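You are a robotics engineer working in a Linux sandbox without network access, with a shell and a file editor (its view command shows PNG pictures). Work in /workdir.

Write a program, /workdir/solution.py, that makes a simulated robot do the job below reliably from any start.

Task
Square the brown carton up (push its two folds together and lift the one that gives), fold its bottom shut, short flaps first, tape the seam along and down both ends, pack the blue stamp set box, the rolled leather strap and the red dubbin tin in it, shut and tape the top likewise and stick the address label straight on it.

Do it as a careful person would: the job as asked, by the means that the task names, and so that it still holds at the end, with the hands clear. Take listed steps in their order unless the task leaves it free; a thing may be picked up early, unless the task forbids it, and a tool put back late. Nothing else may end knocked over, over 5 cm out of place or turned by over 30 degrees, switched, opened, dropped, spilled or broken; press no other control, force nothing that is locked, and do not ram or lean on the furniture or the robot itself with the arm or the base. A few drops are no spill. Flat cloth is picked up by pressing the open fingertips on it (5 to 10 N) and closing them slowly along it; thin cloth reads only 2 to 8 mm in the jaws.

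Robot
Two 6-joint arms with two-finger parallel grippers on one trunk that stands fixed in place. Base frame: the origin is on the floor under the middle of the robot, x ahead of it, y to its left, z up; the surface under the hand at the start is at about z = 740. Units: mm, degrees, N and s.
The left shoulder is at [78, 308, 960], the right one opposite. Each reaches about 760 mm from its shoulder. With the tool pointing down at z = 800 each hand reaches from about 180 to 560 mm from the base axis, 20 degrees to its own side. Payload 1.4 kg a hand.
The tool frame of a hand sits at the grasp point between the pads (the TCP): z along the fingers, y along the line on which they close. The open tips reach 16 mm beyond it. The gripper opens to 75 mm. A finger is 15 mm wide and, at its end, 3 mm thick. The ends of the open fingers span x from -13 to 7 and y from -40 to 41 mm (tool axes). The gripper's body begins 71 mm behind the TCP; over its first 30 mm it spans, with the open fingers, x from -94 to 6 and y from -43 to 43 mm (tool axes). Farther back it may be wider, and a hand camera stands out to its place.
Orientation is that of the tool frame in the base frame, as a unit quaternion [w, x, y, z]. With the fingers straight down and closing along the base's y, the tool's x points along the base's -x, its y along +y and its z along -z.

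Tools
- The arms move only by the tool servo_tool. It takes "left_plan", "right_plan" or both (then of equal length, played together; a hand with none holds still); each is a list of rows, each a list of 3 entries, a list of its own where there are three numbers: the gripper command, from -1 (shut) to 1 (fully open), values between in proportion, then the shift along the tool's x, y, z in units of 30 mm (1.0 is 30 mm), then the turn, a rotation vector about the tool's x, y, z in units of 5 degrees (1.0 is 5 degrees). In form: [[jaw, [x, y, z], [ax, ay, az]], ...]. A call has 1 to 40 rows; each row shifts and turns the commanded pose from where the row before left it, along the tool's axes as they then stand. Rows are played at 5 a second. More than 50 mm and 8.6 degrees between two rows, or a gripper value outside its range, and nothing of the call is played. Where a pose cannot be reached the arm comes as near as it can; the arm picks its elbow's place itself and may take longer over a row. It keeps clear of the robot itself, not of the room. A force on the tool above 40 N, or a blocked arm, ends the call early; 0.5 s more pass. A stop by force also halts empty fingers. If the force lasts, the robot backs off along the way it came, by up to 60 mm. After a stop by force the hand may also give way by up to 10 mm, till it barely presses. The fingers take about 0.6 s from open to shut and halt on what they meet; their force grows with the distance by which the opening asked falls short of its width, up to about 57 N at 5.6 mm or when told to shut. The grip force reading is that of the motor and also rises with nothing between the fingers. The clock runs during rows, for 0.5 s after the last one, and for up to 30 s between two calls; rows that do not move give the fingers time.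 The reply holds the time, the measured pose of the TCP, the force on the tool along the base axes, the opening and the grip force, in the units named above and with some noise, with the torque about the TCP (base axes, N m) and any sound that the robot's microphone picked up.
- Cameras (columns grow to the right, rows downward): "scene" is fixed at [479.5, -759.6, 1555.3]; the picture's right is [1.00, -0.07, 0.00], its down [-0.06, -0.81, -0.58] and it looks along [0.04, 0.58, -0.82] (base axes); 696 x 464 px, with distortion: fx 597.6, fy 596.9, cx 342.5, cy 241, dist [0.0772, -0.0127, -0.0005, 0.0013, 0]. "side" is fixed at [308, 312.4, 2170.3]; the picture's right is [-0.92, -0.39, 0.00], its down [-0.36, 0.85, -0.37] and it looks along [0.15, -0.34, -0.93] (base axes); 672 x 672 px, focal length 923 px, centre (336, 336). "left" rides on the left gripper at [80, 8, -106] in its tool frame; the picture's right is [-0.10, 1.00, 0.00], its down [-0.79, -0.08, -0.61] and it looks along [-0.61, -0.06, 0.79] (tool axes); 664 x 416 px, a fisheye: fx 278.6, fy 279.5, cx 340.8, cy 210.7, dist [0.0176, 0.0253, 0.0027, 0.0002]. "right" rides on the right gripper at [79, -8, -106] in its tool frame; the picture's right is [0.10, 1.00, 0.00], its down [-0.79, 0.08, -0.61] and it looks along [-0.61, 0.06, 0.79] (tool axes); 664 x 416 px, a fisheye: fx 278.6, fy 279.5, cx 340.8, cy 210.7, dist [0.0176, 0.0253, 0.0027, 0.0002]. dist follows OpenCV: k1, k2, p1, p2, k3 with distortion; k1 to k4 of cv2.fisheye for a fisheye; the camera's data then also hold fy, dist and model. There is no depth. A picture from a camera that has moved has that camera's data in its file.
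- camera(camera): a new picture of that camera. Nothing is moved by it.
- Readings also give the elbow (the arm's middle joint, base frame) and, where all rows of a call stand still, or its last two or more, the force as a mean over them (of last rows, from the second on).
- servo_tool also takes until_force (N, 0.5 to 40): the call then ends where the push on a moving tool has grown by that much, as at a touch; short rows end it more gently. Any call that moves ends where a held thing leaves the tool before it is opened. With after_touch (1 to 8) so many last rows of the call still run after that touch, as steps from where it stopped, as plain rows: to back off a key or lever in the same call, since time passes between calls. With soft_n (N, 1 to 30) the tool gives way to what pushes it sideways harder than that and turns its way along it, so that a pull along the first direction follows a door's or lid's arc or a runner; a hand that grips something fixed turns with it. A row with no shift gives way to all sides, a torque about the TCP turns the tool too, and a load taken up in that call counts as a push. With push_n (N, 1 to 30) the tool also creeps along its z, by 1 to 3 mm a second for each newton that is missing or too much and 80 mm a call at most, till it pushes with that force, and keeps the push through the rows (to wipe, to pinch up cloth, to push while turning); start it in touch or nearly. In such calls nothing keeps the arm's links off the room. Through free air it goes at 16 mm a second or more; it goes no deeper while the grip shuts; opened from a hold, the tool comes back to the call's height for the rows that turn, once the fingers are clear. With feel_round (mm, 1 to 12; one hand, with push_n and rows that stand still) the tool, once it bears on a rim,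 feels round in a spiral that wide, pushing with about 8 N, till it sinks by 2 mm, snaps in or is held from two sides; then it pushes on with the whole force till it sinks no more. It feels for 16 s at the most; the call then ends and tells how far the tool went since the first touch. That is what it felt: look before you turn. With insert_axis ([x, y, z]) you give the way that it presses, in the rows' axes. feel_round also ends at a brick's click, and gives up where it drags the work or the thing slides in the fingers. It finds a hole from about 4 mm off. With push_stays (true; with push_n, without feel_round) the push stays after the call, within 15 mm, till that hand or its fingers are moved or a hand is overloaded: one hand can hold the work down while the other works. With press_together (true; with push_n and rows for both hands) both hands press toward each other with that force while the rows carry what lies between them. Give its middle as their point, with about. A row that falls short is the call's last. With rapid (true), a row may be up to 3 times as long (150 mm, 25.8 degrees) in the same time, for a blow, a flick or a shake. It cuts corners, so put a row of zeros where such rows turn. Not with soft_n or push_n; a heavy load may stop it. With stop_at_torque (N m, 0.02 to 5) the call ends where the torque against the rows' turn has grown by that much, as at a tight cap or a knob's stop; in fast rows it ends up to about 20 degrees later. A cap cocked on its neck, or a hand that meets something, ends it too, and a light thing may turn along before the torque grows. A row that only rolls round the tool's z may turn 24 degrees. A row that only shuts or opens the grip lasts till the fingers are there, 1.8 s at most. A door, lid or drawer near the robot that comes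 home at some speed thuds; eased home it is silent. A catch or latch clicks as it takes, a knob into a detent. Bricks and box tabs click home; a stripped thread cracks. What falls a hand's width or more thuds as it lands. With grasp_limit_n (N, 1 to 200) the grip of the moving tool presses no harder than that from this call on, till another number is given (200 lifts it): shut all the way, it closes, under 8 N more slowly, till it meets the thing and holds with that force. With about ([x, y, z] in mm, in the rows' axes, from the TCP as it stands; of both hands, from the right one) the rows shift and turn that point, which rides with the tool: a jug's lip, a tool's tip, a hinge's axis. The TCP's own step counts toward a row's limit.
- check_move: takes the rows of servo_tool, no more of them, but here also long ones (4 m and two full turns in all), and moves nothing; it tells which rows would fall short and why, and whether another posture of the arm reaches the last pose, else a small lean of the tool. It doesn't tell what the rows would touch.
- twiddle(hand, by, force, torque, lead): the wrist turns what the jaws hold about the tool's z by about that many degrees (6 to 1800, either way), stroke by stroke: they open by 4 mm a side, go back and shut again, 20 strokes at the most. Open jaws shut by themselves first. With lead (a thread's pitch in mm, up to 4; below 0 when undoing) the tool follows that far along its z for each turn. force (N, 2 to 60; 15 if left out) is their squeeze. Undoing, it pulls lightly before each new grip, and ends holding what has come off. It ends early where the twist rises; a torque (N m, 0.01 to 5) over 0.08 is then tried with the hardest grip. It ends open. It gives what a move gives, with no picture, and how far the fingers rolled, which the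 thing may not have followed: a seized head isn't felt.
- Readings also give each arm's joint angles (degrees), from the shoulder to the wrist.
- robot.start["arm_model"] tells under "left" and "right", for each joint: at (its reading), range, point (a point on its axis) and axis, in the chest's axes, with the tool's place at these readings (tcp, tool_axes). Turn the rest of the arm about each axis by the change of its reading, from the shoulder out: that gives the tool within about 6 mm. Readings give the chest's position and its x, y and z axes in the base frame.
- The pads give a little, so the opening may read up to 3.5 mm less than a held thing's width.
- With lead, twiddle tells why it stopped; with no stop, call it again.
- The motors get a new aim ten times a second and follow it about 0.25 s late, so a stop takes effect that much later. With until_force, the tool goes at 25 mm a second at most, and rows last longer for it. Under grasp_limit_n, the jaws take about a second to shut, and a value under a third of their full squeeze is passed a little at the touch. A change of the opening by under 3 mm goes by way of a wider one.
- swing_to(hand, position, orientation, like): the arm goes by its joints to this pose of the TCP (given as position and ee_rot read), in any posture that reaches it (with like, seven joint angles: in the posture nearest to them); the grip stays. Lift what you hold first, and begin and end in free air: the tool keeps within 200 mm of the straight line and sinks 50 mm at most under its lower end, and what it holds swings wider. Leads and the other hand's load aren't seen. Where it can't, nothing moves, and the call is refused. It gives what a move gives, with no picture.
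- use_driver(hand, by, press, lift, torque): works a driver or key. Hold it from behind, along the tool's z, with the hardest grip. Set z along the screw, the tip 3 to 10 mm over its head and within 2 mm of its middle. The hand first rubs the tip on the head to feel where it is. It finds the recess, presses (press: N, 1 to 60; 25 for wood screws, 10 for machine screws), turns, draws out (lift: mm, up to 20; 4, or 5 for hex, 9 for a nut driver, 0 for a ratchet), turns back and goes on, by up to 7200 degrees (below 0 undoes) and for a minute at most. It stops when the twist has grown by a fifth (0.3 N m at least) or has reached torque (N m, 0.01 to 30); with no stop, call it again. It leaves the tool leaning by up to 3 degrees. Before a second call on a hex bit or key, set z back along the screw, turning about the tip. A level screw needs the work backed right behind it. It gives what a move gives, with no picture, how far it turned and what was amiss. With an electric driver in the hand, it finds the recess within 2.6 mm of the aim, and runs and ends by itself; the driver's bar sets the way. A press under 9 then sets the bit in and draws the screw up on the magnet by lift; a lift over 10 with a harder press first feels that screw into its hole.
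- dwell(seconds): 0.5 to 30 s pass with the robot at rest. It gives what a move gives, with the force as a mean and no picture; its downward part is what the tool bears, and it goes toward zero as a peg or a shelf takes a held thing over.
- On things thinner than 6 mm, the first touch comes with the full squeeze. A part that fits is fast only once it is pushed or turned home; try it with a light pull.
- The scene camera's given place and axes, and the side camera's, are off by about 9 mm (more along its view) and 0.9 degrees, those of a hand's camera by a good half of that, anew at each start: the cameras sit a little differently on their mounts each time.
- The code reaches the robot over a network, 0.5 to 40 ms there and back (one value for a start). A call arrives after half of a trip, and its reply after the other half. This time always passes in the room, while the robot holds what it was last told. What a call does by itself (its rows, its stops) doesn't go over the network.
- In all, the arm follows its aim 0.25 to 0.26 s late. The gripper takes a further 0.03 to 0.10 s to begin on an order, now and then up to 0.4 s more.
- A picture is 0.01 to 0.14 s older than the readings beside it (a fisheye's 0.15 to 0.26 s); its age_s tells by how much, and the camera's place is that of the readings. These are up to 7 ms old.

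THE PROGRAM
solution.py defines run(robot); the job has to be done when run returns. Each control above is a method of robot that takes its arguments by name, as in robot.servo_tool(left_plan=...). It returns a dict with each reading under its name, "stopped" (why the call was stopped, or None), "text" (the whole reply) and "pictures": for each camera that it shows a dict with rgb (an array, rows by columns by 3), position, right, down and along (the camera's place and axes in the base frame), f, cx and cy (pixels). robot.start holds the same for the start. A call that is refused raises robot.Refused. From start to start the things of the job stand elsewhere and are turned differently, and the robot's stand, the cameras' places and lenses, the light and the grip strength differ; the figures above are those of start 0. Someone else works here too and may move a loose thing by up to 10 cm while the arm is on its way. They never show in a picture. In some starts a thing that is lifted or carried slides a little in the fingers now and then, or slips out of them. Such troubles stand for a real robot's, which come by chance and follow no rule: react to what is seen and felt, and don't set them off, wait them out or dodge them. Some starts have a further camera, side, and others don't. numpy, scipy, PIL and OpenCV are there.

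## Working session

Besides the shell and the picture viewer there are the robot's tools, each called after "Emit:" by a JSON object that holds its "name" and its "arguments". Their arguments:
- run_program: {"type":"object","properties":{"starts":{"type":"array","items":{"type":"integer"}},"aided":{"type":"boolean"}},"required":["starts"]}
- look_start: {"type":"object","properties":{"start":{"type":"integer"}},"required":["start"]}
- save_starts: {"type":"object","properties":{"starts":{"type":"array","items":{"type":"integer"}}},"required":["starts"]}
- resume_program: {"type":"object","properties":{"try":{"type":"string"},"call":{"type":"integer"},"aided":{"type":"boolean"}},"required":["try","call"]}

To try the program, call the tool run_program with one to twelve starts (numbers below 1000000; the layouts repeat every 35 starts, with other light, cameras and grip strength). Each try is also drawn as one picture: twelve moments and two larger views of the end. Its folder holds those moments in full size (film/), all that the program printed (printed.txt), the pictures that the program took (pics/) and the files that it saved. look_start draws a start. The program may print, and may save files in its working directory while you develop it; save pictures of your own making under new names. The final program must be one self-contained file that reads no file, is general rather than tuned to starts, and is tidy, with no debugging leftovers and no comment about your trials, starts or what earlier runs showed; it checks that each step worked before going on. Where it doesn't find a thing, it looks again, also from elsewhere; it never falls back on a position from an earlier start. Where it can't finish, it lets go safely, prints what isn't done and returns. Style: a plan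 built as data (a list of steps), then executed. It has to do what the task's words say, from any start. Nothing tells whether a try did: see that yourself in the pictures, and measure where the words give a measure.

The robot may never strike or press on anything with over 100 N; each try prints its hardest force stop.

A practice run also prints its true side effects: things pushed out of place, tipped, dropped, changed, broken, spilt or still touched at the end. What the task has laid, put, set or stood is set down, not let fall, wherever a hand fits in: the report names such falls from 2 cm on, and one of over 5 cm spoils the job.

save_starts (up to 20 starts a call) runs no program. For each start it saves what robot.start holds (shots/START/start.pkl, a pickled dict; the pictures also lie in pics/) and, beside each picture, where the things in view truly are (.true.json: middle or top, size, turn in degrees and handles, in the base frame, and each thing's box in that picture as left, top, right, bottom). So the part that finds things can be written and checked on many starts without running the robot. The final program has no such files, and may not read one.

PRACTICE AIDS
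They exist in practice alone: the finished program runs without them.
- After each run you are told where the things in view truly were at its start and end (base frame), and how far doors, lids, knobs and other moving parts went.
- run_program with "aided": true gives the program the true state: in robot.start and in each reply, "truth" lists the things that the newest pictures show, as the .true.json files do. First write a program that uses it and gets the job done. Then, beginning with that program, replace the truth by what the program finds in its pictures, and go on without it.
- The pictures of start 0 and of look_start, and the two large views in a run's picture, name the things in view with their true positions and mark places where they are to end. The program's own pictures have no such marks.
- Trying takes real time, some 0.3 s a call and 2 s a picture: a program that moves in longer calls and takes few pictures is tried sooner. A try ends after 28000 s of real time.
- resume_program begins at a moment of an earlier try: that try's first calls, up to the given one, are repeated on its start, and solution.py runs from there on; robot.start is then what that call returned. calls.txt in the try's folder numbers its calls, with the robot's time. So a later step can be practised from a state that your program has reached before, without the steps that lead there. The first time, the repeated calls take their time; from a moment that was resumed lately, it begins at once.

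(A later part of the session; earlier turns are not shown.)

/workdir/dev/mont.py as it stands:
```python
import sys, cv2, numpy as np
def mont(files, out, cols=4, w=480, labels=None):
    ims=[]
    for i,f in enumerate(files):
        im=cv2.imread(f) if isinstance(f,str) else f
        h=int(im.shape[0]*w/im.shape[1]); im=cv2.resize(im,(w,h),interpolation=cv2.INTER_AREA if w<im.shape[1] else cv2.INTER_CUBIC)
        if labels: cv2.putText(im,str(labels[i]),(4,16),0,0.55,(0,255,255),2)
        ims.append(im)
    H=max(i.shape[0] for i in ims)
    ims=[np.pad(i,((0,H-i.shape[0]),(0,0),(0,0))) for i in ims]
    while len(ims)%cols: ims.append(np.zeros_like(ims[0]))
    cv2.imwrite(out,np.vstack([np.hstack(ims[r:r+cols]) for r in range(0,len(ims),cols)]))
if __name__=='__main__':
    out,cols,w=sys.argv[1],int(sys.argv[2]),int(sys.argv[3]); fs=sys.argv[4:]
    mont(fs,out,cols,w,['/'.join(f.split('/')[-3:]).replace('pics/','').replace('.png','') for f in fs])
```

View /workdir/v/a.png

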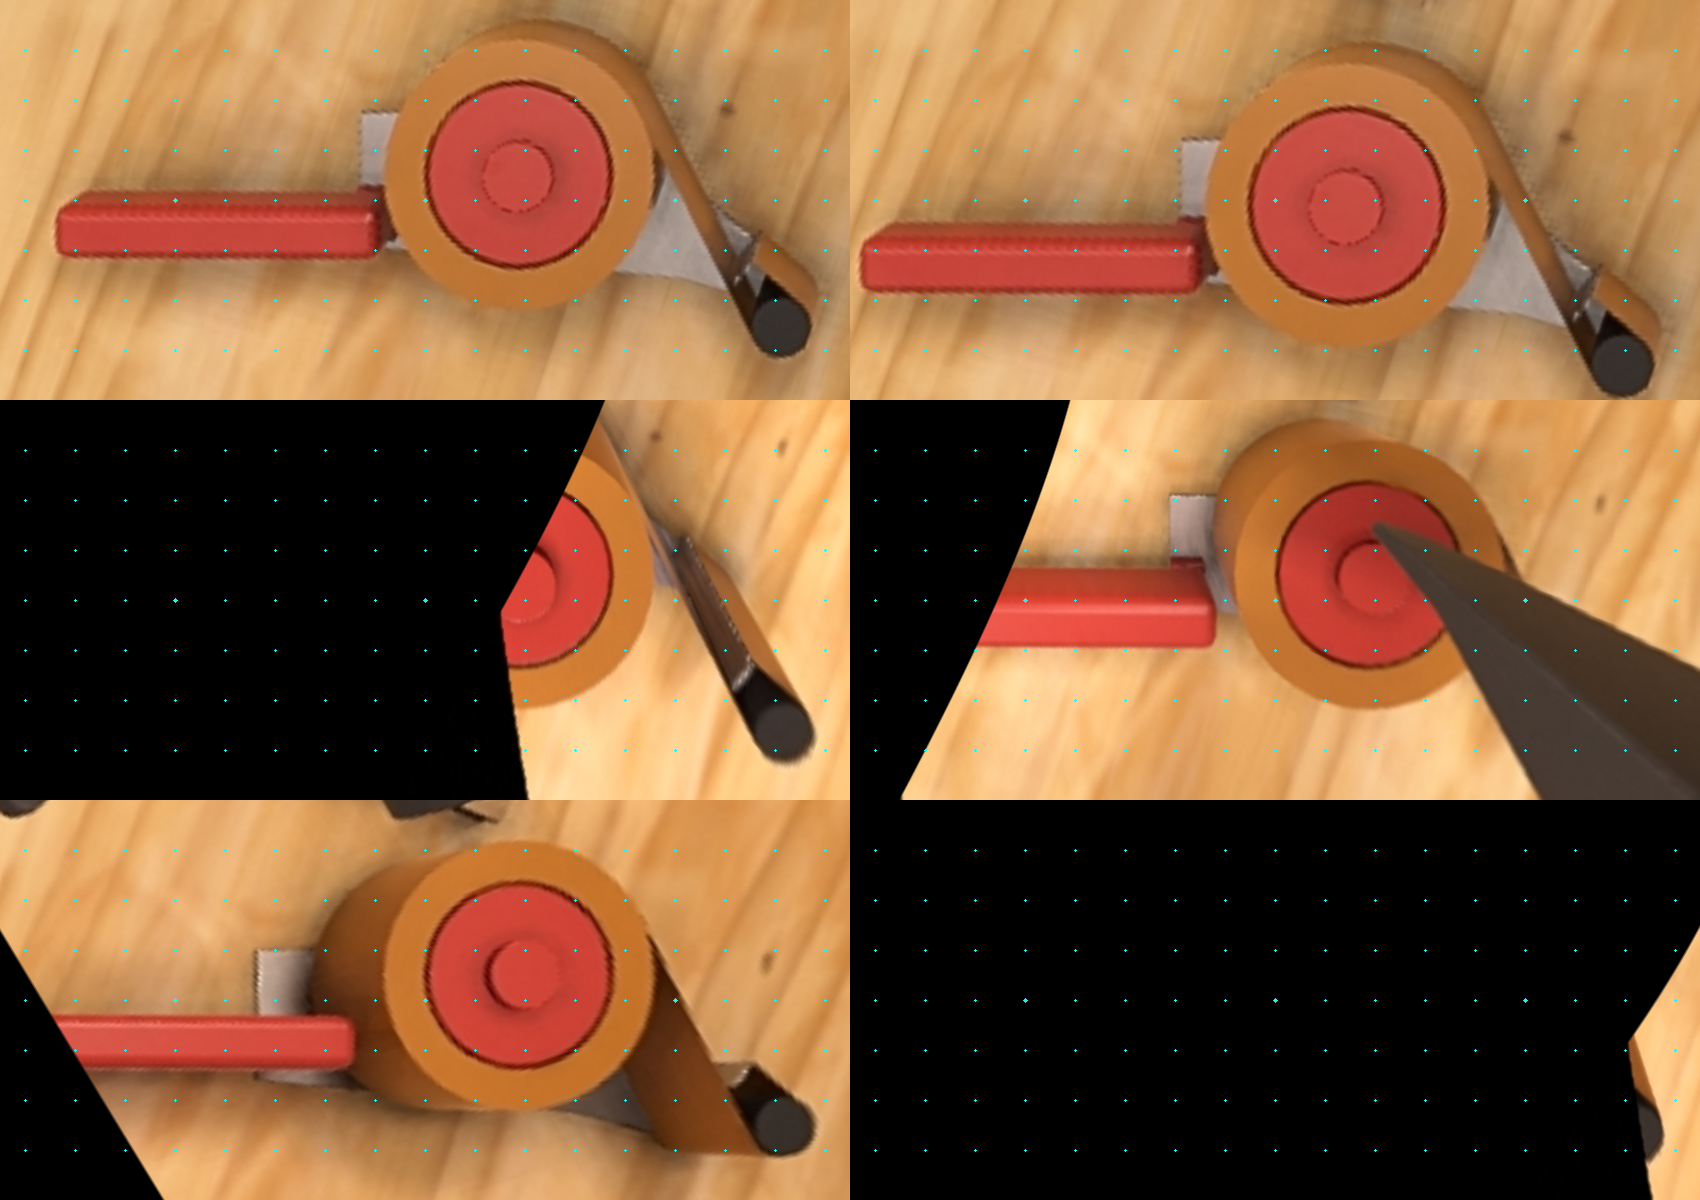

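```bash
cd /workdir; ls dev runs; cat dev/kin.py dev/rig0.py
```

```text
dev:
a1.py
a2.py
a3.py
build.py
cam.py
dry.py
e1.py
e2.py
e3.py
grain.py
kin.py
mont.py
out.sh
rig0.py
show.py

runs:
003_start6
005_start6
006_start6
007_start0
008_start1
009_start1
010_start1
import numpy as np
from scipy.spatial.transform import Rotation as Rot

def unit(v):
    v = np.asarray(v, float)
    return v / np.linalg.norm(v)

def skew(a):
    return np.array([[0, -a[2], a[1]], [a[2], 0, -a[0]], [-a[1], a[0], 0.0]])

def rotvec(v):
    """Rotation matrix of a rotation vector in radians."""
    t = float(np.sqrt(v[0] * v[0] + v[1] * v[1] + v[2] * v[2]))
    if t < 1e-12:
        return np.eye(3)
    k = skew(np.asarray(v) / t)
    return np.eye(3) + np.sin(t) * k + (1 - np.cos(t)) * k @ k

def turn(axis, deg):
    return rotvec(unit(axis) * np.radians(deg))

def logrot(R):
    v = np.array([R[2, 1] - R[1, 2], R[0, 2] - R[2, 0], R[1, 0] - R[0, 1]]) / 2
    s, c = np.linalg.norm(v), (np.trace(R) - 1) / 2
    if c < -0.99:
        return Rot.from_matrix(R).as_rotvec()
    return v if s < 1e-9 else v * np.arctan2(s, c) / s

def pose(p=(0, 0, 0), R=None):
    T = np.eye(4)
    T[:3, 3] = p
    if R is not None:
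        T[:3, :3] = R
    return T

def inv(T):
    return pose(-T[:3, :3].T @ T[:3, 3], T[:3, :3].T)

def apply(T, p):
    return np.asarray(p, float) @ T[:3, :3].T + T[:3, 3]

def axes(z, x=None, y=None):
    """Tool axes with the fingers along z, and x (or y) as near as can be to the one given."""
    z = unit(z)
    y = unit(np.cross(z, x)) if y is None else unit(np.asarray(y, float) - np.dot(y, z) * z)
    return np.column_stack([np.cross(y, z), y, z])

def blend(A, B, t):
    return pose(A[:3, 3] + t * (B[:3, 3] - A[:3, 3]), A[:3, :3] @ rotvec(t * logrot(A[:3, :3].T @ B[:3, :3])))

def gap(A, B):
    return np.linalg.norm(A[:3, 3] - B[:3, 3]), np.degrees(np.linalg.norm(logrot(A[:3, :3].T @ B[:3, :3])))

X, Y, Z = np.eye(3)
JOINTS = [0, 1, 3, 4, 5, 6]

class Chain:
    def __init__(self, model, chest):
        self.at = np.array(model['at'])[JOINTS]
        self.range = np.array(model['range'])[JOINTS]
        self.point = apply(chest, np.array(model['point'])[JOINTS])
        self.axis = np.array([unit(chest[:3, :3] @ model['axis'][j]) for j in JOINTS])
        u, _, vt = np.linalg.svd(np.array(model['tool_axes']).T)
        self.tool = chest @ pose(model['tcp'], u @ vt)
        self.k = np.array([skew(a) for a in self.axis])
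        self.kk = self.k @ self.k

    def frames(self, q):
        t = np.radians(q - self.at)[:, None, None]
        Rs = np.eye(3) + np.sin(t) * self.k + (1 - np.cos(t)) * self.kk
        R, p = np.eye(3), np.zeros(3)
        pts, axs = np.empty((6, 3)), np.empty((6, 3))
        for j in range(6):
            pts[j], axs[j] = R @ self.point[j] + p, R @ self.axis[j]
            R = R @ Rs[j]
            p = pts[j] - R @ self.point[j]
        return pose(p, R) @ self.tool, pts, axs

    def fk(self, q):
        return self.frames(q)[0]

    def ik(self, T, q, margin=1.0, iters=30):
        q = np.array(q, float)
        for _ in range(iters):
            F, pts, axs = self.frames(q)
            e = np.r_[T[:3, 3] - F[:3, 3], 200 * logrot(T[:3, :3] @ F[:3, :3].T)]
            if np.linalg.norm(e) < 0.2:
                break
            J = np.vstack([np.cross(axs, F[:3, 3] - pts).T, 200 * axs.T])
            d = np.degrees(np.linalg.solve(J.T @ J + 25 * np.eye(6), J.T @ e))
            d *= min(1, 25 / np.abs(d).max())
            q = np.clip(q + d, self.range[:, 0] + margin, self.range[:, 1] - margin)
        return q, np.linalg.norm(e)
import pickle, time
from kin import *
from cam import *
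np.set_printoptions(precision=1,suppress=True,linewidth=200)
HANDS=('left','right')
DOWN=axes(-Z,-X)
STATE=None
def O(yaw=0,pitch=0,roll=0):
    return turn(Z,yaw)@turn(Y,-pitch)@DOWN@turn(Z,roll)
def tip(p,R,off=(-2,0,16)):
    return pose(np.asarray(p,float)-R@np.array(off,float),R)
class Rig:
    def __init__(s, robot):
        s.robot=robot; s.last=robot.start; s.log=[]; s.n=0; s.states={}; s.track=[]
        if STATE: s.__dict__.update(STATE)
        else:
            s.cmd={h:s.read(h) for h in HANDS}; s.jaw={h:1.0 for h in HANDS}; s.truth={}; s.mem={}
            s.ch=pose(s.last['chest position'],np.array(s.last['chest axes']).T); s.model=s.last['arm_model']
            s.truth={t['name']:t for t in robot.start.get('truth',[])}
        s.chain={h:Chain(s.model[h],s.ch) for h in HANDS}
    def mark(s,name=''):
        import copy
        s.last=s.robot.dwell(seconds=0.5); s.n+=1
        s.states[s.n]=copy.deepcopy({k:getattr(s,k) for k in ['cmd','jaw','truth','mem','ch','model','n']}); print('MARK',name,s.n)
    def wait(s,t): s.last=s.robot.dwell(seconds=t); s.n+=1
    def read(s,h):
        w,x,y,z=s.last[h+'_ee_rot']
        return pose(s.last[h+'_position'],Rot.from_quat([x,y,z,w]).as_matrix())
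    def q(s,h): return np.array(s.last[h+'_joint angles'])[JOINTS]
    def move(s,step=30,deg=7,rows=1,jaw={},quiet=False,settle=0,**kw):
        goals={h:kw.pop(h) for h in HANDS if h in kw}
        for h in jaw: goals.setdefault(h,s.cmd[h])
        goals={h:(g if isinstance(g,list) else [g]) for h,g in goals.items()}
        m=max(map(len,goals.values()))
        goals={h:g+[g[-1]]*(m-len(g)) for h,g in goals.items()}
        s.jaw.update(jaw)
        P={h:[s.cmd[h]] for h in goals}
        for k in range(m):
            n=max([rows]+[int(np.ceil(max(gap(P[h][-1],T[k])[0]/step,gap(P[h][-1],T[k])[1]/deg))) for h,T in goals.items()])
            for h,T in goals.items(): P[h]+=[blend(P[h][-1],T[k],i/n) for i in range(1,n+1)]
        Q={}
        for h,p in P.items():
            q=s.q(h)
            for T in p[1:]:
                q,e=s.chain[h].ik(T,q)
                if e>1.5: raise RuntimeError(f'{h} out of reach {T[:3,3]} {q} {e}')
            Q[h]=q
        for a in range(0,len(p)-1,40):
            plans={h+'_plan':[[s.jaw[h],((inv(A)@B)[:3,3]/30).tolist(),(np.degrees(logrot(A[:3,:3].T@B[:3,:3]))/5).tolist()] for A,B in zip(p[a:a+40],p[a+1:a+41])] for h,p in P.items()}
            s.last=s.robot.servo_tool(**plans,**kw); s.n+=1
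            notes=[(k,v) for k,v in s.last.items() if ('_' not in k and k not in('stopped','text','time','pictures','truth','stops so far') and 'chest' not in k and 'allow a' not in k)]
            bad=s.last['stopped'] or any('reach' in k for k,v in notes)
            if notes: print('  !!',notes)
            if bad: break
        for h,T in goals.items():
            T=T[-1]; M=s.read(h); s.cmd[h]=M if bad else T
            s.track.append((h,Q[h],s.q(h),s.last[h+'_ft_force'],s.last[h+'_moment']))
            if not quiet and not settle: print(s.n,h[0],M[:3,3],'err',M[:3,3]-T[:3,3],np.degrees(logrot(M[:3,:3]@T[:3,:3].T)),'F',np.array(s.last[h+'_ft_force']),'w',s.last[h+'_width'],'q',s.q(h).round().astype(int),'dq',s.q(h)-Q[h])
        for k in range(settle):
            fix={h:pose(s.cmd[h][:3,3]+T[-1][:3,3]-s.read(h)[:3,3],T[-1][:3,:3]@s.read(h)[:3,:3].T@s.cmd[h][:3,:3]) for h,T in goals.items()}
            s.move(**fix,quiet=True)
        if settle and not quiet:
            for h,T in goals.items(): print(s.n,h[0],'settled',s.read(h)[:3,3],np.array(gap(s.read(h),T[-1])),'q',s.q(h).round().astype(int))
    def look(s,*cs):
        if any(c in HANDS for c in cs): s.last=s.robot.dwell(seconds=0.5); s.n+=1
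        s.seen={}
        for c in cs:
            r=s.robot.camera(camera=c); s.n+=1
            s.log.append(dict(cam=c,pic=r['pictures'][c],truth=r.get('truth'),read={k:v for k,v in s.last.items() if k not in('pictures','truth')},n=s.n))
            s.seen.update({t['name']:t for t in r.get('truth',[])})
        s.truth.update(s.seen)
        out=[]
        for k,t in sorted(s.seen.items()):
            if 'now' in t: out.append(''.join(w[:2 if w=='back' else 1] for w in k.split()[2:])+'=%d'%t['now'])
            elif k in('brown carton','red tape gun'): out.append(f"{k[-3:]} {np.array(t['centre']).astype(int)} yaw {t['yaw']} tilt {t['tilt']}")
        print('  LOOK',s.n,' '.join(out))
    def save(s):
        pickle.dump(s.log,open('log.pkl','wb')); pickle.dump(s.states,open('states.pkl','wb')); pickle.dump(s.track,open('track.pkl','wb'))
def run(robot):
    g=Rig(robot)
    import contextlib,traceback
    with open('out.txt','w') as f, contextlib.redirect_stdout(f):
        try: exp(g)
        except Exception: traceback.print_exc(file=f)
    g.save()
```

```bash
cd /workdir; cat dev/e2.py dev/e3.py dev/build.py dev/out.sh dev/dry.py dev/cam.py dev/show.py
```

```text
from rig0 import *
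def exp(g):
    c=g.truth['brown carton']
    # frame: x away from robot, y left, origin at the middle of the front wall on the table
    C=pose([*c['centre'][:2],740],turn(Z,c['yaw']+90)); g.mem['C']=C
    RL=turn(X,-28)@O(0,15); RR=turn(X,20)@O(0,20)
    L=lambda y,z:C@tip([0,y,z],RL); R=lambda y,z:C@tip([0,y,z],RR)
    g.move(left=L(135,120),right=R(-305,120),jaw={'left':-1,'right':-1})
    g.move(left=L(133,20),right=R(-303,20),settle=2)
    g.look('left','right','scene','side')
    g.move(left=L(133,4),right=R(-303,3),step=5)
    g.move(left=L(118,3),right=R(-288,3),step=5)
    g.move(left=L(105,3),right=R(-275,3),step=5)
    g.look('left','right','scene','side')
    g.mark('pressed')
    for a in [6,12,20,30,45,60,75,90]:
        t=np.radians(a); pre=15 if a<40 else 5
        g.move(right=R(-120-170*np.cos(t)+pre,170*np.sin(t)-min(a,60)*.2),step=6)
        g.look('scene','side')
    g.mark('up')
    g.move(right=R(-220,150),step=6)
    g.look('scene','side')
    g.robot.dwell(seconds=10); g.n+=1
    g.look('scene','side')
from rig0 import *
def exp(g):
    c=g.truth['brown carton']
    C=pose([*c['centre'][:2],740],turn(Z,c['yaw']+90))
    RL=turn(X,-28)@O(0,15); RR=turn(X,20)@O(0,20)
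    L=lambda y,z:C@tip([0,y,z],RL); R=lambda y,z:C@tip([0,y,z],RR)
    arc=lambda a,r=150,o=5:R(-120-r*np.cos(np.radians(a))-o*np.sin(np.radians(a)),r*np.sin(np.radians(a))-o*np.cos(np.radians(a)))
    g.move(left=L(122,8),right=arc(88),step=8)
    C=pose([430,-170,740],turn(Z,c['yaw']+90))
    g.move(left=L(122,8),right=arc(88),step=8)
    g.look('side')
    RL=turn(X,-65)@O(0,15)
    g.move(left=L(122,8))
    g.look('side')
    for top in [110,125,140,155,170]:
        if top>125:
            g.move(right=[arc(a) for a in range(50,126,15)],step=12)
            g.look('side')
            g.move(left=[L(230,50),L(330,140)])
            g.move(right=[arc(a) for a in range(125,top+1,15)],step=12)
        else: g.move(right=[arc(a) for a in range(95 if top==110 else 50,top+1,15)],step=12)
        g.look('side')
        g.move(right=[arc(a) for a in range(top,34,-15)],step=12)
        g.look('side')
        g.mark()
        c=g.truth['brown carton']
        C=pose([*c['centre'][:2],740],turn(Z,c['yaw']+90))
        if 125<top<170: g.move(left=[L(200,40),L(122,8)])
    g.wait(20); g.look('side')
import sys,re,pickle,base64,glob,zlib
out=[]; state=None
for f in sys.argv[1:]:
    if ':' in f:
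        r,n=f.split(':'); d=glob.glob(f'/workdir/runs/{int(r):03d}_*')[0]
        state=pickle.load(open(d+'/states.pkl','rb'))[int(n)]; print(d); continue
    t=open(f'/workdir/dev/{f}.py').read()
    out.append(re.sub(r'^from \w+ import \*\n','',t,flags=re.M))
if state is not None: out.append('import base64,zlib\nSTATE=pickle.loads(zlib.decompress(base64.b64decode(%r)))\n'%base64.b64encode(zlib.compress(pickle.dumps(state))))
open('/workdir/solution.py','w').write('\n'.join(out))
cd /workdir; date +%T; d=$(ls -d runs/* | tail -1); echo $d; cut -c1-${W:-260} $d/out.txt | grep -E "${G:-.}"; [ -n "$1" ] && python3 dev/show.py - "$@"
# dry run of solution.py on a kinematic stand-in: only tells reach problems and crashes
import sys,pickle,json,glob,os,io,contextlib
sys.path.insert(0,'/workdir')
from kin import *
import solution as S
st=int(sys.argv[1])
class Fake:
    class Refused(Exception): pass
    def __init__(s):
        d=pickle.load(open(f'/workdir/shots/{st}/start.pkl','rb')); T={}
        for f in glob.glob(f'/workdir/shots/{st}/pics/*.true.json'):
            for t in json.load(open(f))['things']: T[t['name']]=t
        for f in glob.glob(f'/workdir/runs/*_start{st}/states.pkl')[:6]:
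            for x in pickle.load(open(f,'rb')).values():
                for k,t in x.get('truth',{}).items(): T.setdefault(k,t)
        d['truth']=list(T.values()); s.d=d
        s.c={h:Chain(d['arm_model'][h],pose(d['chest position'],np.array(d['chest axes']).T)) for h in('left','right')}
        s.T={h:c.tool for h,c in s.c.items()}; s.q={h:c.at for h,c in s.c.items()}
        if getattr(S,'STATE',None):
            s.T=dict(S.STATE['cmd']); d['truth']=list(S.STATE['truth'].values())
            for h in s.T: s.q[h]=s.c[h].ik(s.T[h],s.q[h],iters=100)[0]
        s.start=s.out()
    def out(s):
        d=dict(s.d)
        for h,T in s.T.items():
            x,y,z,w=Rot.from_matrix(T[:3,:3]).as_quat()
            d[h+'_position']=T[:3,3].tolist(); d[h+'_ee_rot']=[w,x,y,z]; d[h+'_joint angles']=np.insert(s.q[h],2,0).tolist()
        return d
    def servo_tool(s,**k):
        for h in s.T:
            for j,p,r in k.get(h+'_plan',[]):
                s.T[h]=s.T[h]@pose(np.array(p)*30,rotvec(np.radians(r)*5)); s.q[h]=s.c[h].ik(s.T[h],s.q[h])[0]
        return s.out()
    def dwell(s,**k): return s.out()
    def camera(s,**k): return s.out()
os.makedirs('/tmp/dry',exist_ok=True); os.chdir('/tmp/dry')
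b=io.StringIO()
with contextlib.redirect_stdout(b): S.run(Fake())
t=b.getvalue()+open('out.txt').read()
if len(sys.argv)>2: print(t)
elif 'Traceback' in t: print('\n'.join(l for l in t[max(0,t.index('Traceback')-300):].split('\n') if '~' not in l and 'File' not in l))
else: print('dry ok')
import cv2
from kin import *

class View:
    """One picture with its lens and its place (camera to base)."""
    def __init__(self, d, name=''):
        self.name = name
        self.rgb = np.ascontiguousarray(d['rgb'])
        u, _, vt = np.linalg.svd(np.column_stack([d['right'], d['down'], d['along']]))
        self.given = pose(d['position'], u @ vt)
        self.T = self.given.copy()
        self.f = np.array([d['f'], d.get('fy', d['f'])], float)
        self.c = np.array([d['cx'], d['cy']], float)
        self.fish = d.get('model') == 'fisheye'
        self.dist = np.array(d.get('dist', np.zeros(5)), float)

    def pixels(self, q):
        if self.fish:
            r = np.hypot(q[..., 0], q[..., 1]) + 1e-9
            t = np.arctan2(r, q[..., 2])
            t2, k = t * t, self.dist
            s = t * (1 + t2 * (k[0] + t2 * (k[1] + t2 * (k[2] + t2 * k[3])))) / r
            x, y, ok = q[..., 0] * s, q[..., 1] * s, t < 1.1
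        else:
            z = np.maximum(q[..., 2], 1.0)
            x, y = q[..., 0] / z, q[..., 1] / z
            r2 = x * x + y * y
            k1, k2, p1, p2, k3 = self.dist
            s = 1 + r2 * (k1 + r2 * (k2 + r2 * k3))
            x, y = x * s + 2 * p1 * x * y + p2 * (r2 + 2 * x * x), y * s + p1 * (r2 + 2 * y * y) + 2 * p2 * x * y
            ok = r2 < 1
        uv = np.stack([x, y], -1) * self.f + self.c
        h, w = self.rgb.shape[:2]
        return uv, ok & (uv[..., 0] > 1) & (uv[..., 0] < w - 2) & (uv[..., 1] > 1) & (uv[..., 1] < h - 2)

    def project(self, p, T=None):
        T = self.T if T is None else T
        return self.pixels((np.asarray(p, float) - T[:3, 3]) @ T[:3, :3])

    def rays(self, uv):
        K = np.array([[self.f[0], 0, self.c[0]], [0, self.f[1], self.c[1]], [0, 0, 1]])
        uv = np.asarray(uv, float).reshape(-1, 1, 2)
        xy = (cv2.fisheye.undistortPoints if self.fish else cv2.undistortPoints)(uv, K, self.dist)[:, 0]
        d = np.c_[xy, np.ones(len(xy))]
        return d / np.linalg.norm(d, axis=1, keepdims=True)

    def on_level(self, uv, z, T=None):
        T = self.T if T is None else T
        d = self.rays(uv) @ T[:3, :3].T
        return T[:3, 3] + d * ((z - T[2, 3]) / d[:, 2])[:, None]

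    def sample(self, p, img=None):
        uv, ok = self.project(p)
        uv = uv.astype(np.float32)
        return cv2.remap(self.rgb if img is None else img, uv[..., 0], uv[..., 1], cv2.INTER_LINEAR), ok
import pickle,sys,glob,cv2,os
from mont import mont
# show.py run cams cols width [from to]
d=sorted(glob.glob('/workdir/runs/*'))[-1] if sys.argv[1]=='-' else glob.glob(f'/workdir/runs/{int(sys.argv[1]):03d}_*')[0]
if os.path.exists('/workdir/v/a.png'): os.remove('/workdir/v/a.png')
L=pickle.load(open(d+'/log.pkl','rb'))
a,b=(int(sys.argv[5]),int(sys.argv[6])) if len(sys.argv)>5 else (0,1e9)
L=[l for l in L if l['cam'] in sys.argv[2].split(',') and a<=l['n']<=b]
mont([l['pic']['rgb'][:,:,::-1].copy() for l in L],'/workdir/v/a.png',int(sys.argv[3]),int(sys.argv[4]),[l['n'] for l in L])
```

View /workdir/start0/pics/000_scene.png

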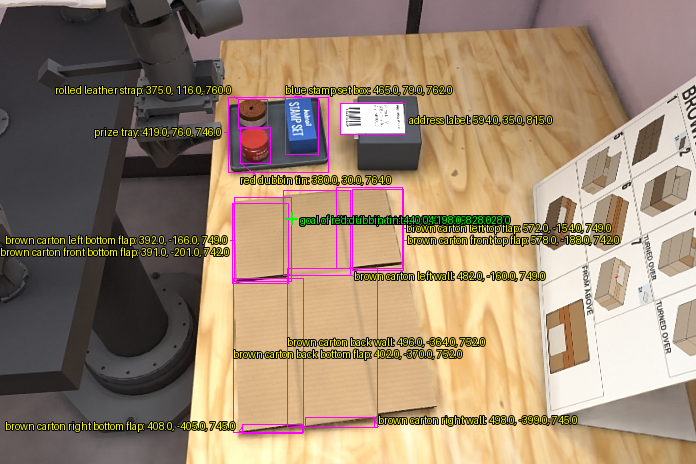

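```bash
cd /workdir; ls runs/010_start1 runs/010_start1/film; tail -5 runs/010_start1/out.txt | cut -c1-300; python3 - <<'E'
import pickle
s=pickle.load(open('runs/010_start1/states.pkl','rb'))
print(s.keys())
for k,t in s[75]['truth'].items(): print(t)
print(s[75]['cmd'])
E
python3 dev/show.py 10 side,scene 2 600 72 80
```

```text
runs/010_start1:
calls.txt
film
film.png
log.pkl
out.txt
pics
printed.txt
solution.py
states.pkl
track.pkl

runs/010_start1/film:
00_28s.png
01_34s.png
02_42s.png
03_48s.png
04_54s.png
05_60s.png
06_79s.png
07_91s.png
08_100s.png
09_106s.png
10_130s.png
11_130s.png
  !! [('stopped in row 5 (right hand)', 'the force on the tool passed its limit at 51 N (the readings are from after the stop); the commanded pose is now the measured one')]
82 r [482.8 -93.9 863.2] err [-12.5 262.2  27.8] [ 5.6 -8.3 -0.5] F [ 1.7 -2.5  7.6] w 0.1 q [ 18  29 101  16  72  17] dq [ 33.4 -12.4  18.6 -28.9   8.3  35.9]
  LOOK 83 ton [494 -67 742] yaw -85.0 tilt 0 babf=0 baw=45 fbf=1 ftf=0 lbf=0 lw=135 rbf=0 rtf=0 rw=135
MARK  84
  LOOK 86 ton [494 -66 742] yaw -85.0 tilt 0 babf=0 baw=45 fbf=1 ftf=0 lbf=0 lw=135 rbf=0 rtf=0 rw=135
dict_keys([53, 58, 66, 75, 84])
{'name': 'brown carton', 'centre': [459.0, -108.0, 742.0], 'size': [240.0, 101.0, 4.0], 'yaw': -80.0, 'tilt': 0, 'foot_top_z': [740.0, 743.0]}
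{'name': 'blue stamp set box', 'centre': [429.0, 225.0, 762.0], 'size': [110.0, 50.0, 36.0], 'yaw': -90.0, 'tilt': 0, 'foot_top_z': [744.0, 780.0]}
{'name': 'brown carton inside', 'top': [415.0, -116.0, 828.0], 'size': [228.0, 158.0], 'yaw': -80.0}
{'name': 'rolled leather strap', 'centre': [341.0, 268.0, 760.0], 'size': [52.0, 52.0, 32.0], 'yaw': -90.0, 'tilt': 0, 'foot_top_z': [744.0, 776.0]}
{'name': 'red dubbin tin', 'centre': [341.0, 182.0, 764.0], 'size': [51.0, 51.0, 40.0], 'yaw': -90.0, 'tilt': 0, 'foot_top_z': [744.0, 784.0]}
{'name': 'address label', 'centre': [537.0, 193.0, 815.0], 'size': [76.0, 114.0, 0.0], 'yaw': -89.0, 'tilt': 0, 'foot_top_z': [814.0, 816.0]}
{'name': 'brown carton left bottom flap', 'centre': [350.0, -7.0, 829.0], 'handles': [[316.0, -14.0, 856.0]], 'moves': 'turns', 'axis': [0.01, -0.03, 1.0], 'pivot': [392.0, 1.0, 829.0], 'now': -0.0, 'shut_open': [90.0, 0.0]}
{'name': 'brown carton front bottom flap', 'centre': [373.0, -126.0, 742.0], 'handles': [[331.0, -96.0, 743.0]], 'moves': 'turns', 'axis': [-0.22, 0.98, 0.0], 'pivot': [416.0, -117.0, 742.0], 'now': 1.0, 'shut_open': [90.0, 0.0]}
{'name': 'brown carton back bottom flap', 'centre': [347.0, -9.0, 865.0], 'handles': [[322.0, -54.0, 865.0]], 'moves': 'turns', 'axis': [0.22, -0.98, 0.0], 'pivot': [390.0, 1.0, 865.0], 'now': 0.0, 'shut_open': [90.0, 0.0]}
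{'name': 'brown carton left wall', 'centre': [438.0, 9.0, 829.0], 'moves': 'turns', 'axis': [-0.98, -0.17, 0.0], 'pivot': [439.0, 4.0, 914.0], 'now': 88.0, 'shut_open': [90.0, 0.0]}
{'name': 'brown carton right bottom flap', 'centre': [392.0, -247.0, 828.0], 'handles': [[358.0, -252.0, 801.0]], 'moves': 'turns', 'axis': [-0.01, 0.03, -1.0], 'pivot': [435.0, -239.0, 828.0], 'now': -0.0, 'shut_open': [90.0, 0.0]}
{'name': 'brown carton back wall', 'centre': [460.0, -114.0, 915.0], 'moves': 'turns', 'axis': [-0.98, -0.17, 0.0], 'pivot': [481.0, -232.0, 913.0], 'now': 92.0, 'shut_open': [90.0, 0.0]}
{'name': 'brown carton right wall', 'centre': [481.0, -231.0, 829.0], 'moves': 'turns', 'axis': [-0.98, -0.17, 0.0], 'pivot': [480.0, -226.0, 743.0], 'now': 88.0, 'shut_open': [90.0, 0.0]}
{'name': 'brown carton left top flap', 'centre': [527.0, 25.0, 829.0], 'handles': [[561.0, 31.0, 829.0]], 'moves': 'turns', 'axis': [-0.01, 0.03, -1.0], 'pivot': [484.0, 17.0, 829.0], 'now': -0.0, 'shut_open': [90.0, 0.0]}
{'name': 'brown carton front top flap', 'centre': [557.0, -86.0, 742.0], 'handles': [[591.0, -79.0, 743.0]], 'moves': 'turns', 'axis': [0.22, -0.98, 0.0], 'pivot': [514.0, -95.0, 742.0], 'now': 0.8, 'shut_open': [90.0, 0.0]}
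{'name': 'brown carton back top flap', 'centre': [514.0, -42.0, 878.0], 'handles': [[548.0, -35.0, 877.0]], 'moves': 'turns', 'axis': [-0.19, 0.98, -0.01], 'pivot': [472.0, -50.0, 879.0], 'now': 0.0, 'shut_open': [90.0, 0.0]}
{'name': 'red tape gun', 'centre': [474.0, -454.0, 769.0], 'size': [307.0, 125.0, 58.0], 'yaw': 11.0, 'tilt': 0, 'foot_top_z': [740.0, 798.0], 'handles': [[386.0, -488.0, 769.0]]}
{'name': 'prize tray', 'centre': [383.0, 225.0, 746.0], 'size': [170.0, 180.0, 13.0], 'yaw': -90.0, 'tilt': 0, 'foot_top_z': [740.0, 753.0]}
{'name': 'brown carton right top flap', 'centre': [569.0, -215.0, 828.0], 'handles': [[604.0, -209.0, 828.0]], 'moves': 'turns', 'axis': [0.01, -0.03, 1.0], 'pivot': [527.0, -223.0, 828.0], 'now': -0.0, 'shut_open': [90.0, 0.0]}
{'name': 'label feeder', 'centre': [563.0, 194.0, 777.0], 'size': [120.0, 118.0, 75.0], 'yaw': -89.0, 'tilt': 0, 'foot_top_z': [740.0, 815.0]}
{'left': array([[-9.03421036e-01, -8.06393660e-02,  4.21102985e-01,
         3.65488542e+02],
       [-4.14567346e-01,  4.14853574e-01, -8.09957053e-01,
         1.77067149e+02],
       [-1.09381655e-01, -9.06307787e-01, -4.08217894e-01,
         8.86312723e+02],
       [ 0.00000000e+00,  0.00000000e+00,  0.00000000e+00,
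         1.00000000e+00]]), 'right': array([[-9.44748233e-01, -1.79301805e-01,  2.74411441e-01,
         4.77609454e+02],
       [-6.44732378e-02,  9.22427821e-01,  3.80749415e-01,
        -4.06446677e+02],
       [-3.21393805e-01,  3.42020143e-01, -8.83022222e-01,
         8.35426273e+02],
       [ 0.00000000e+00,  0.00000000e+00,  0.00000000e+00,
         1.00000000e+00]])}
```

View /workdir/v/a.png

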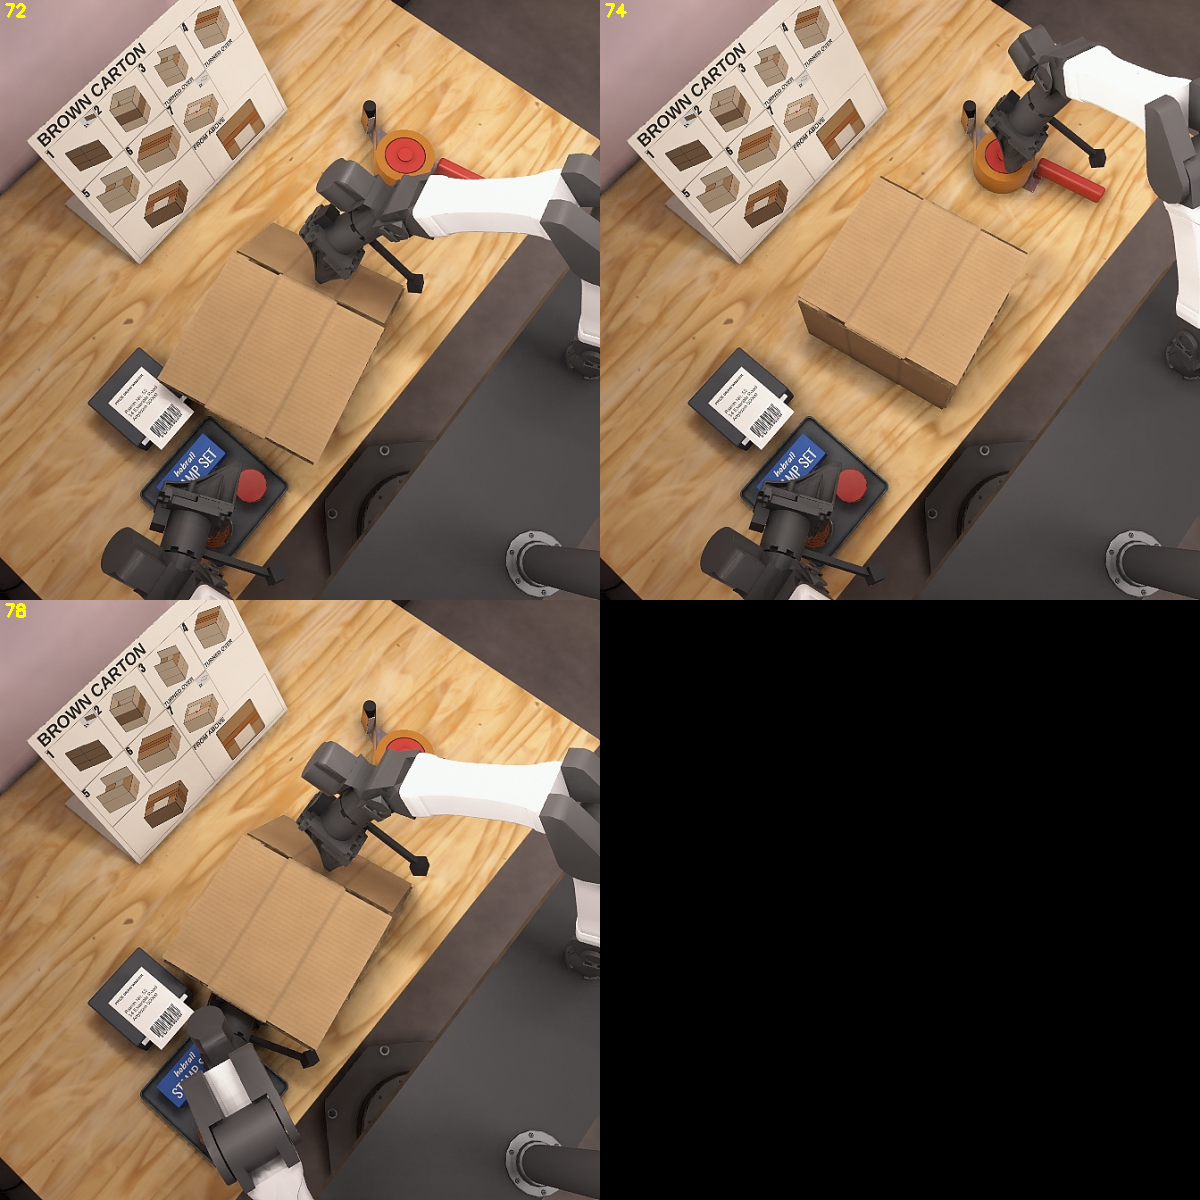

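```bash
cd /workdir; python3 - <<'E'
import pickle
for r in ['005_start6','006_start6','007_start0']:
    try: L=pickle.load(open(f'runs/{r}/log.pkl','rb'))
    except Exception as e: print(r,e); continue
    print(r,len(L),[ (l.get('n'),l.get('cam'),[int(x) for x in l['pic']['position']]) for l in L if isinstance(l,dict) and 'pic' in l and l['pic']['position'][1]<-350 and l['cam']=='right'])
E
ls v; cat dev/mont.py
```

```text
005_start6 78 [(5, 'right', [126, -412, 1086]), (31, 'right', [320, -453, 1005]), (43, 'right', [389, -379, 1005])]
006_start6 42 [(7, 'right', [126, -414, 1087]), (13, 'right', [318, -404, 1007]), (16, 'right', [221, -404, 1006]), (19, 'right', [320, -408, 1007]), (22, 'right', [421, -407, 985]), (25, 'right', [321, -404, 1007]), (31, 'right', [319, -405, 1006]), (34, 'right', [319, -554, 1006]), (37, 'right', [319, -408, 1007]), (43, 'right', [320, -407, 1006]), (46, 'right', [393, -480, 1005]), (49, 'right', [321, -408, 1006]), (52, 'right', [325, -408, 952]), (61, 'right', [343, -469, 979]), (64, 'right', [300, -459, 1022]), (67, 'right', [462, -372, 921]), (73, 'right', [320, -436, 965]), (76, 'right', [390, -370, 909]), (79, 'right', [222, -406, 1085]), (112, 'right', [250, -447, 868]), (117, 'right', [249, -447, 860]), (122, 'right', [251, -448, 862]), (125, 'right', [251, -448, 862]), (130, 'right', [250, -446, 886])]
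007_start0 0 []
a.png
b.png
import sys, cv2, numpy as np
def mont(files, out, cols=4, w=480, labels=None):
    ims=[]
    for i,f in enumerate(files):
        im=cv2.imread(f) if isinstance(f,str) else f
        h=int(im.shape[0]*w/im.shape[1]); im=cv2.resize(im,(w,h),interpolation=cv2.INTER_AREA if w<im.shape[1] else cv2.INTER_CUBIC)
        if labels: cv2.putText(im,str(labels[i]),(4,16),0,0.55,(0,255,255),2)
        ims.append(im)
    H=max(i.shape[0] for i in ims)
    ims=[np.pad(i,((0,H-i.shape[0]),(0,0),(0,0))) for i in ims]
    while len(ims)%cols: ims.append(np.zeros_like(ims[0]))
    cv2.imwrite(out,np.vstack([np.hstack(ims[r:r+cols]) for r in range(0,len(ims),cols)]))
if __name__=='__main__':
    out,cols,w=sys.argv[1],int(sys.argv[2]),int(sys.argv[3]); fs=sys.argv[4:]
    mont(fs,out,cols,w,['/'.join(f.split('/')[-3:]).replace('pics/','').replace('.png','') for f in fs])
```

```bash
cd /workdir; ls runs/007_start0/pics | tr '\n' ' '; python3 dev/mont.py v/a.png 2 600 $(ls runs/007_start0/pics/*right.png | sed -n '2,7p')
```

```text
000_left.json 000_left.png 000_right.json 000_right.png 000_scene.json 000_scene.png 000_side.json 000_side.png Traceback (most recent call last):
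  File "/workdir/dev/mont.py", line 15, in <module>
    mont(fs,out,cols,w,['/'.join(f.split('/')[-3:]).replace('pics/','').replace('.png','') for f in fs])
    ~~~~^^^^^^^^^^^^^^^^^^^^^^^^^^^^^^^^^^^^^^^^^^^^^^^^^^^^^^^^^^^^^^^^^^^^^^^^^^^^^^^^^^^^^^^^^^^^^^^^
  File "/workdir/dev/mont.py", line 9, in mont
    H=max(i.shape[0] for i in ims)
ValueError: max() iterable argument is empty
```

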